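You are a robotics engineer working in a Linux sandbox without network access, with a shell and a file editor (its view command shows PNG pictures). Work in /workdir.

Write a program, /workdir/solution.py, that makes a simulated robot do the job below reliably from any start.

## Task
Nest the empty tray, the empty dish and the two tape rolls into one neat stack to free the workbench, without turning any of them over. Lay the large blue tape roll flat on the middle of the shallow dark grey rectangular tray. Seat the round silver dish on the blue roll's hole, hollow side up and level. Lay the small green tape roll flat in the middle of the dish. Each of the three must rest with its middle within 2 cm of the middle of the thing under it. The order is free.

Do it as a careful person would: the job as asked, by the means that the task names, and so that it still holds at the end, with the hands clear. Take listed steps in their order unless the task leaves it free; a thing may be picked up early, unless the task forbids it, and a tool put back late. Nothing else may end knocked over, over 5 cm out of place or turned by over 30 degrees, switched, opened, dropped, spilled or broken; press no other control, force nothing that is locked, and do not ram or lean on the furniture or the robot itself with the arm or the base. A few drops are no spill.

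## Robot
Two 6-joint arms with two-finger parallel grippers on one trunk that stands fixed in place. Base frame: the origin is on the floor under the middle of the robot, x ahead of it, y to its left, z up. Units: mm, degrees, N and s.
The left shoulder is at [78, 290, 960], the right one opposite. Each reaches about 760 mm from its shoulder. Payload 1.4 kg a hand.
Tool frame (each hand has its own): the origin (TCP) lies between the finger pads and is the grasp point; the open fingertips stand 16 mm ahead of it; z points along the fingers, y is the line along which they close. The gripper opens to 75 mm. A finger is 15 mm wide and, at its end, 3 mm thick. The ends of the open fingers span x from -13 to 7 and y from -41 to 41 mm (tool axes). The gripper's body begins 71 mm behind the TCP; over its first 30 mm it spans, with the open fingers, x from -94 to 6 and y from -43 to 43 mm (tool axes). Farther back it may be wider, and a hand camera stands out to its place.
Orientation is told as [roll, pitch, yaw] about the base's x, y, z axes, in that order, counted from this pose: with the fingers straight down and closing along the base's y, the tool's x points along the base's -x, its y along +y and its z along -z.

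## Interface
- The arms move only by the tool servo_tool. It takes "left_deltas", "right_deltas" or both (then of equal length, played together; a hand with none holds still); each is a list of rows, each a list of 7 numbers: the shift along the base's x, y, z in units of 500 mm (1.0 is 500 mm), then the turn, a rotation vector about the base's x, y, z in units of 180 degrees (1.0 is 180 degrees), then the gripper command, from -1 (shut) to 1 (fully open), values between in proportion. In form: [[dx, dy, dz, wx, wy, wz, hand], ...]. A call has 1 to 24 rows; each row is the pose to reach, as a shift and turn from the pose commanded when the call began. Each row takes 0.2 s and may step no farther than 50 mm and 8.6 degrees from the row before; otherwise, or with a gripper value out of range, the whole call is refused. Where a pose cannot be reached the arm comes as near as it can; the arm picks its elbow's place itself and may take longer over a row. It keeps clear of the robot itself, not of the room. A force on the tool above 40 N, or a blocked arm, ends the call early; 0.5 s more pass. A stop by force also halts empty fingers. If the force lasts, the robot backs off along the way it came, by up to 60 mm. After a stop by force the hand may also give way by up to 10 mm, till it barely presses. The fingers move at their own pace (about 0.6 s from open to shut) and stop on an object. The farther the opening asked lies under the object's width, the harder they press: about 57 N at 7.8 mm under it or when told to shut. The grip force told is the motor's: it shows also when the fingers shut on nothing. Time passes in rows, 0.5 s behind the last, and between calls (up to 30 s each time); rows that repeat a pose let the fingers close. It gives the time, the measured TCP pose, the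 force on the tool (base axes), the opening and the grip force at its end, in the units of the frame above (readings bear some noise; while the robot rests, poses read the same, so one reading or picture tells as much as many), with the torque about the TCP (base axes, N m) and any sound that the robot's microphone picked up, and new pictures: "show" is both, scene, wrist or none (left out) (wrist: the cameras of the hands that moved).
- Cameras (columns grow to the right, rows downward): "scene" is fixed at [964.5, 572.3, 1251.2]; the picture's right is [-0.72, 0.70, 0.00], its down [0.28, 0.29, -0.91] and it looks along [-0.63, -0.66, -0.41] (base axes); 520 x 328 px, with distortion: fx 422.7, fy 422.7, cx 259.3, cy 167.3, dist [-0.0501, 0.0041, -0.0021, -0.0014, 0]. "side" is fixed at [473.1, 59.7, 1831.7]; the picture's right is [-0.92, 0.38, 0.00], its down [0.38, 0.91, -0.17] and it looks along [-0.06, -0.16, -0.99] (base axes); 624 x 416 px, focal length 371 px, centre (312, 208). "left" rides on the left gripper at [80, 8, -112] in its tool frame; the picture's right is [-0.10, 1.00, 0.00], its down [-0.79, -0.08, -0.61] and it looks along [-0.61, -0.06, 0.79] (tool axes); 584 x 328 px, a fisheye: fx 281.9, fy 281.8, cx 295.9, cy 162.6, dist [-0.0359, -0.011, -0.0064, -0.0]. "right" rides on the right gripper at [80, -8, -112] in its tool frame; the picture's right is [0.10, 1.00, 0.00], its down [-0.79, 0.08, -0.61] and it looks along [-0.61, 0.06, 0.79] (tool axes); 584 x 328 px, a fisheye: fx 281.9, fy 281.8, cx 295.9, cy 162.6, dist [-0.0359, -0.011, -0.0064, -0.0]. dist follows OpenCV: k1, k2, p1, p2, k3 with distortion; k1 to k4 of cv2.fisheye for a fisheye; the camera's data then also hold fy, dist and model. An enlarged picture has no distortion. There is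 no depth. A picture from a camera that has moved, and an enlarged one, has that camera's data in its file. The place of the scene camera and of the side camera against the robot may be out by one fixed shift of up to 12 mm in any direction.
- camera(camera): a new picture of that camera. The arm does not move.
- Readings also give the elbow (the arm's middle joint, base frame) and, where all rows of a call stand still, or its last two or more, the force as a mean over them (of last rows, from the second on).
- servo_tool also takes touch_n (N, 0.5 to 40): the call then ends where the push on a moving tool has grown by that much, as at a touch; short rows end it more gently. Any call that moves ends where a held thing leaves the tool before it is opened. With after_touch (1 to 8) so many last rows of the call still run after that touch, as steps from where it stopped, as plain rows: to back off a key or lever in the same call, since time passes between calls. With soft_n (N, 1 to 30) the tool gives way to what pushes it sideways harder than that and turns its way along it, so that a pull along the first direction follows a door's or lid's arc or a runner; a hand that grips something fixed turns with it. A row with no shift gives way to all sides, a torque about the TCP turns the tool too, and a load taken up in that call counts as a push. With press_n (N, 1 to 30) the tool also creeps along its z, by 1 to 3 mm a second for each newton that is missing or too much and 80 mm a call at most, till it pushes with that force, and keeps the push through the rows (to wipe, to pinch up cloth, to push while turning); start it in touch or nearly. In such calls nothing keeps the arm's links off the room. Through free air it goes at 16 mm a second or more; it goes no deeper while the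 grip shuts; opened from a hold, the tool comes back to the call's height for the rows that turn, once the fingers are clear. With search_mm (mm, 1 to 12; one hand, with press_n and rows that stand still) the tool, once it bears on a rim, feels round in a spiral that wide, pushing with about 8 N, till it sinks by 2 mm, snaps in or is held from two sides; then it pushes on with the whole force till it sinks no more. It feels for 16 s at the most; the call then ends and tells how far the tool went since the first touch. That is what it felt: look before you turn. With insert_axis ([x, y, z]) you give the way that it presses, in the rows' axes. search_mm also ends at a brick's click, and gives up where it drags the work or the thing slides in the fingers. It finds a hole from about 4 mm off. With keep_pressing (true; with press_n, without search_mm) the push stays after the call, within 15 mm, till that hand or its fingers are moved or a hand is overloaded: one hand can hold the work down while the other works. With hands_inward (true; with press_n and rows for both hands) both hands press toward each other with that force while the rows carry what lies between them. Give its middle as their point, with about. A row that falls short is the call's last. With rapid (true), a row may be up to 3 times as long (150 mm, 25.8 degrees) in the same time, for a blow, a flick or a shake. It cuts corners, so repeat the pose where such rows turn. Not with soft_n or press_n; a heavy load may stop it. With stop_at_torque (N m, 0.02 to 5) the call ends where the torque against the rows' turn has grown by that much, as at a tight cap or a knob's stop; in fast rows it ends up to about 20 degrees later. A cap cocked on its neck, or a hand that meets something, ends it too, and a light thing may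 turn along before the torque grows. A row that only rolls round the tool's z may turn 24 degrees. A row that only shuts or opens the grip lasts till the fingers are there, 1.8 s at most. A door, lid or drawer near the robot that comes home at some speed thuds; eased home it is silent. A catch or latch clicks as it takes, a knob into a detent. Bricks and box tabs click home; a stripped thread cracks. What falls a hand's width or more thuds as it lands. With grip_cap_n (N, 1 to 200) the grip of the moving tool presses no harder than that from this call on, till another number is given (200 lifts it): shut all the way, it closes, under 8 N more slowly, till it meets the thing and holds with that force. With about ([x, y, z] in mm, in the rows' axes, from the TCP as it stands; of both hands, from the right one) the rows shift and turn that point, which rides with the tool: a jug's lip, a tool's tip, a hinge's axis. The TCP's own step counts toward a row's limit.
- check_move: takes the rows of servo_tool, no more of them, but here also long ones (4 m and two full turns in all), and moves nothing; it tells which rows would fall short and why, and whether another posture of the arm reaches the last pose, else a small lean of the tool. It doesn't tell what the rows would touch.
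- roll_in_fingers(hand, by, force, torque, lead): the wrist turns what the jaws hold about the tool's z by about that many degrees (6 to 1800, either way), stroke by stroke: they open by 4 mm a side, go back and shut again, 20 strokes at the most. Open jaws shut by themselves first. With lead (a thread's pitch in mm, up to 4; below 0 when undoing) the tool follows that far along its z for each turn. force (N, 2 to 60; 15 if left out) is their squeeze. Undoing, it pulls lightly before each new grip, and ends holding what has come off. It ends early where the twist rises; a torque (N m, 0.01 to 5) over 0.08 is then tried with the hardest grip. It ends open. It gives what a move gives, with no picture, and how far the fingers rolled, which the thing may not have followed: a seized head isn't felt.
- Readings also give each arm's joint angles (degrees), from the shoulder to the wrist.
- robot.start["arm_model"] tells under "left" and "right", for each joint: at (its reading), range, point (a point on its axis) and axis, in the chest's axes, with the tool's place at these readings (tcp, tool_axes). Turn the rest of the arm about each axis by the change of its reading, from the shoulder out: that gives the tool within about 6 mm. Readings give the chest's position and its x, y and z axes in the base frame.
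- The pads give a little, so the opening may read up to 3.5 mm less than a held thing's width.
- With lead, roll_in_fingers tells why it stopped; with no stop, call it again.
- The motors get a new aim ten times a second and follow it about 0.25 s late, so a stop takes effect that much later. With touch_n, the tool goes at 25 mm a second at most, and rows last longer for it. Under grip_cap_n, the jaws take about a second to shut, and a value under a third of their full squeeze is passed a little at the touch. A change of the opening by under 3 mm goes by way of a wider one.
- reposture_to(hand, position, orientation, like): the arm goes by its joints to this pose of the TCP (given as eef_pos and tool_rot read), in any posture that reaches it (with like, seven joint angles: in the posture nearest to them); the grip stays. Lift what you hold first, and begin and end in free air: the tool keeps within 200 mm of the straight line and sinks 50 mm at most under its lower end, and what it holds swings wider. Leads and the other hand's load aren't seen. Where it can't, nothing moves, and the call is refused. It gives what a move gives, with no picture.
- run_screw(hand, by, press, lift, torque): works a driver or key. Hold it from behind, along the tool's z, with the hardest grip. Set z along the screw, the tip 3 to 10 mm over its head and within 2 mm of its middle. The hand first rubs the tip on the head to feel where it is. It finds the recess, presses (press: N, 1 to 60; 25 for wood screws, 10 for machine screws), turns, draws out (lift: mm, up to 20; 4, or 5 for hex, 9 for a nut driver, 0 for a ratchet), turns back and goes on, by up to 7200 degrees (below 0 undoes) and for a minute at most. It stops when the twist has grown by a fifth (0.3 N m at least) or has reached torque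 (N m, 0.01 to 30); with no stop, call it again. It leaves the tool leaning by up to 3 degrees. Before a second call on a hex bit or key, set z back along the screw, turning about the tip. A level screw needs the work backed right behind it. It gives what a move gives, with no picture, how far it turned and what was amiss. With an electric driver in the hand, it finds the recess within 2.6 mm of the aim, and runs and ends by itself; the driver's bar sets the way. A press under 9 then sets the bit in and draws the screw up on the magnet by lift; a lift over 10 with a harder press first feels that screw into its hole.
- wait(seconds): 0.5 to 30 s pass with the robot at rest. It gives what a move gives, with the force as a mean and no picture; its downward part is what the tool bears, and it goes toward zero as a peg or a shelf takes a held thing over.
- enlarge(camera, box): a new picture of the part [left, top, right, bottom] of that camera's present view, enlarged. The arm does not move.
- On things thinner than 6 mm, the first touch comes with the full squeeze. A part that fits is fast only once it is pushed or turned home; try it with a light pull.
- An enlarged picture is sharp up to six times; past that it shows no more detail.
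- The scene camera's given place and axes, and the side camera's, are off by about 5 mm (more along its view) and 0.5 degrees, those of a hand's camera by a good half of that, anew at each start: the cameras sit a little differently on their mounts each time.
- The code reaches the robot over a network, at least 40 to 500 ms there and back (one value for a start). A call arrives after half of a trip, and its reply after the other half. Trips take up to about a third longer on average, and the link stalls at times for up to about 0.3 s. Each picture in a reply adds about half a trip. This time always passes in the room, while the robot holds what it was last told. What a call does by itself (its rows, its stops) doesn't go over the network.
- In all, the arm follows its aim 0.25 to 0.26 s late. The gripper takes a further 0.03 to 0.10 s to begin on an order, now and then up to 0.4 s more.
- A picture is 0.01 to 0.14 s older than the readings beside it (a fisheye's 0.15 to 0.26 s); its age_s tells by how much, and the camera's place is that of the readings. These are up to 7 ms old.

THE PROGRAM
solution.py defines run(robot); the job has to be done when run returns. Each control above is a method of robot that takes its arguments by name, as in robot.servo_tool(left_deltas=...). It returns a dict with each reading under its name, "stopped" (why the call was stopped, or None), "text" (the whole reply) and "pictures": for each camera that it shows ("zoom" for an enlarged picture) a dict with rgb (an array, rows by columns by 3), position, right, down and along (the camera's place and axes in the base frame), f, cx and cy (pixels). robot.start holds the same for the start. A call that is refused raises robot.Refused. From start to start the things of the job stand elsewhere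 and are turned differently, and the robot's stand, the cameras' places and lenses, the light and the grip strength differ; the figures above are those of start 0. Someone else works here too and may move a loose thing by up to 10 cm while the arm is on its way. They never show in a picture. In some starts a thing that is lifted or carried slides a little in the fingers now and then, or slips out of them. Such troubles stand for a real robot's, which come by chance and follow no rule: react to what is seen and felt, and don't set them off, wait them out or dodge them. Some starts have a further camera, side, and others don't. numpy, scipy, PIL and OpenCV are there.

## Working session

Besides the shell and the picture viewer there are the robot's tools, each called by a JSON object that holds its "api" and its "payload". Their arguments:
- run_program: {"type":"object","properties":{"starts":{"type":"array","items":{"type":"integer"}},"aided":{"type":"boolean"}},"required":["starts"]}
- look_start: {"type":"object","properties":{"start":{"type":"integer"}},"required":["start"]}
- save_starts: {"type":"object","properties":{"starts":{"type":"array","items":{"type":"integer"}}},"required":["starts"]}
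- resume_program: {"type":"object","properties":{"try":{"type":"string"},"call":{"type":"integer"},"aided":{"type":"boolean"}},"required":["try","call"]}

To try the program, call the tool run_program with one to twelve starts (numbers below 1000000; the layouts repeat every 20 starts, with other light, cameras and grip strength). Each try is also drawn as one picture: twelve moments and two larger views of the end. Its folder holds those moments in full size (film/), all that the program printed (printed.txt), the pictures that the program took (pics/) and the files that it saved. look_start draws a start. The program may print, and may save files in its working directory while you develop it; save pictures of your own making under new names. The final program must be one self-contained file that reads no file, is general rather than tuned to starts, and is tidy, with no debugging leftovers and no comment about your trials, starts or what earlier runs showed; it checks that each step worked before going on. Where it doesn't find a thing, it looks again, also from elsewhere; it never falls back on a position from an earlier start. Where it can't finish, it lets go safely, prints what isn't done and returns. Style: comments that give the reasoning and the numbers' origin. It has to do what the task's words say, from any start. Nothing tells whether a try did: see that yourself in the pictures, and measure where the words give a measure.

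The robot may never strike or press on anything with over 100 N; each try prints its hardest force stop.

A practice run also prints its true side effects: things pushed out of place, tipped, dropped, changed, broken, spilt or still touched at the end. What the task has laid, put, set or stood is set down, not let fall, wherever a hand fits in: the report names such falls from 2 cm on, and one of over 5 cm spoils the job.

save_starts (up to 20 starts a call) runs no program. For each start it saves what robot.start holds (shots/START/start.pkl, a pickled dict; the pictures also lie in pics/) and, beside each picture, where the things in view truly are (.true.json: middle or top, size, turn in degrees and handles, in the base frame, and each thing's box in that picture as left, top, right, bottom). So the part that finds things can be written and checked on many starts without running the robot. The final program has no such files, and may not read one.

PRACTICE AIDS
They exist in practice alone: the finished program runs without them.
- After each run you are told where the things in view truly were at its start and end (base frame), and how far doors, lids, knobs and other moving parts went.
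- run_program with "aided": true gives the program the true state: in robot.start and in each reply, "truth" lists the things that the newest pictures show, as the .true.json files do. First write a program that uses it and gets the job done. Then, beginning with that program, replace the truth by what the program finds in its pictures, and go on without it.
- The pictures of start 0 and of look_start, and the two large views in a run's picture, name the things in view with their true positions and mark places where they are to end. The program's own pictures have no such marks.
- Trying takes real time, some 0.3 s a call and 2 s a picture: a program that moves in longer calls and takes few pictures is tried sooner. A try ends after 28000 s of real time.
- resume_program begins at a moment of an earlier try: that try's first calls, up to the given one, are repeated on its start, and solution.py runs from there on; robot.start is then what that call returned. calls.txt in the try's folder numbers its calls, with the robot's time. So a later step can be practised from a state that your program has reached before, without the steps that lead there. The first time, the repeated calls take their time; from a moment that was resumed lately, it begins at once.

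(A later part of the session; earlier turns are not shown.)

View /workdir/runs/037_start3919/film.png

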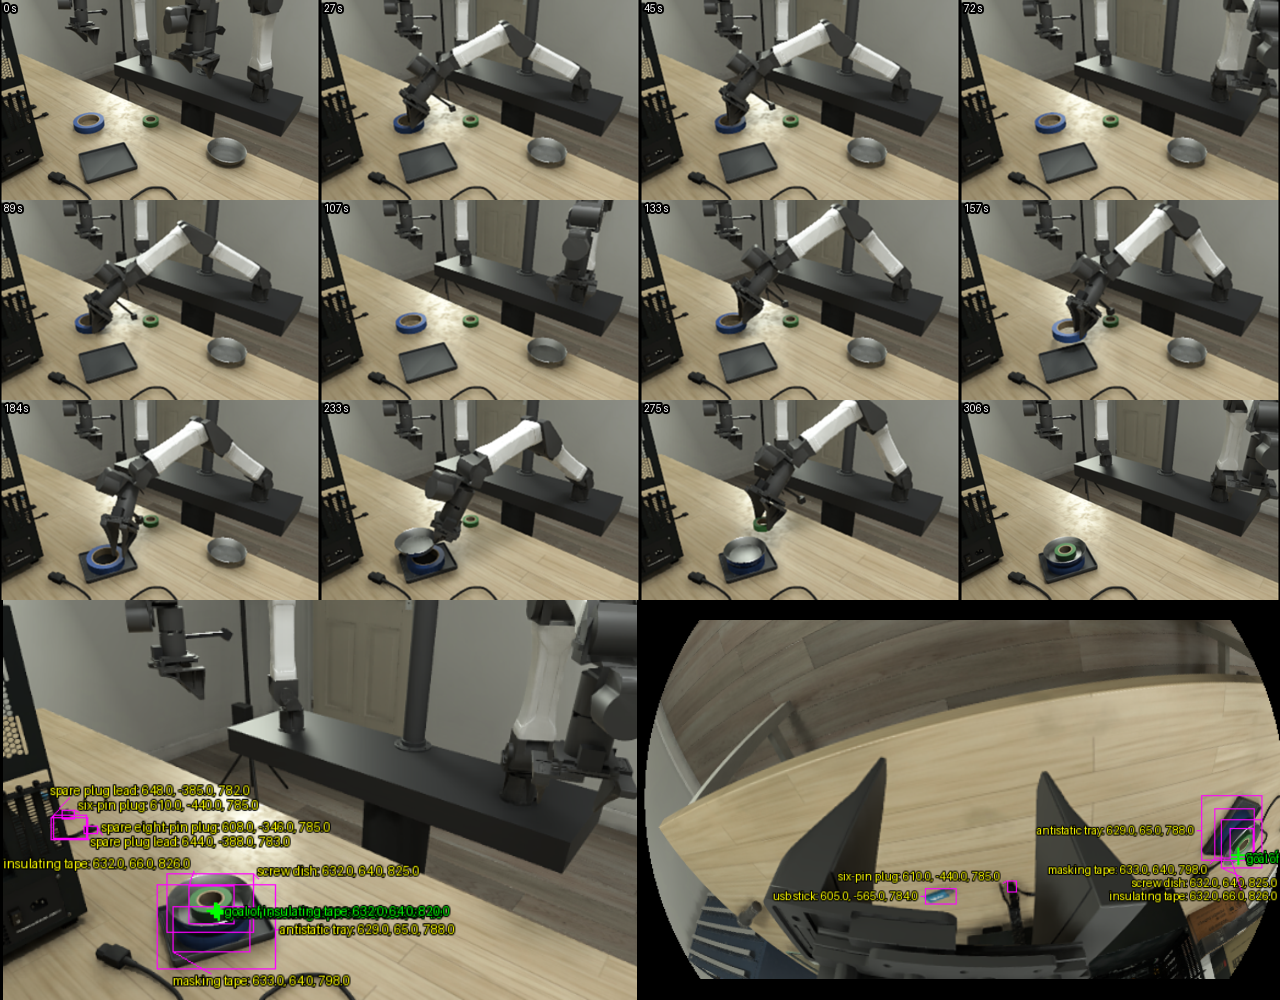

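```bash
cd /workdir; cmp solution.py runs/038_start4909/solution.py && cmp solution.py runs/037_start3010/solution.py && echo same; grep -n -E "^(import|from) " solution.py; grep -c "left the tool" runs/03[78]*/printed.txt | grep -v ":0"; grep -L "The stack is complete" runs/03[78]*/printed.txt
```

```text
same
9:import itertools
10:from dataclasses import dataclass
12:import cv2
13:import numpy as np
14:from scipy.spatial.transform import Rotation
runs/037_start3919/printed.txt:2
runs/038_start4404/printed.txt:1
runs/038_start4505/printed.txt:1
runs/038_start4909/printed.txt:1
```

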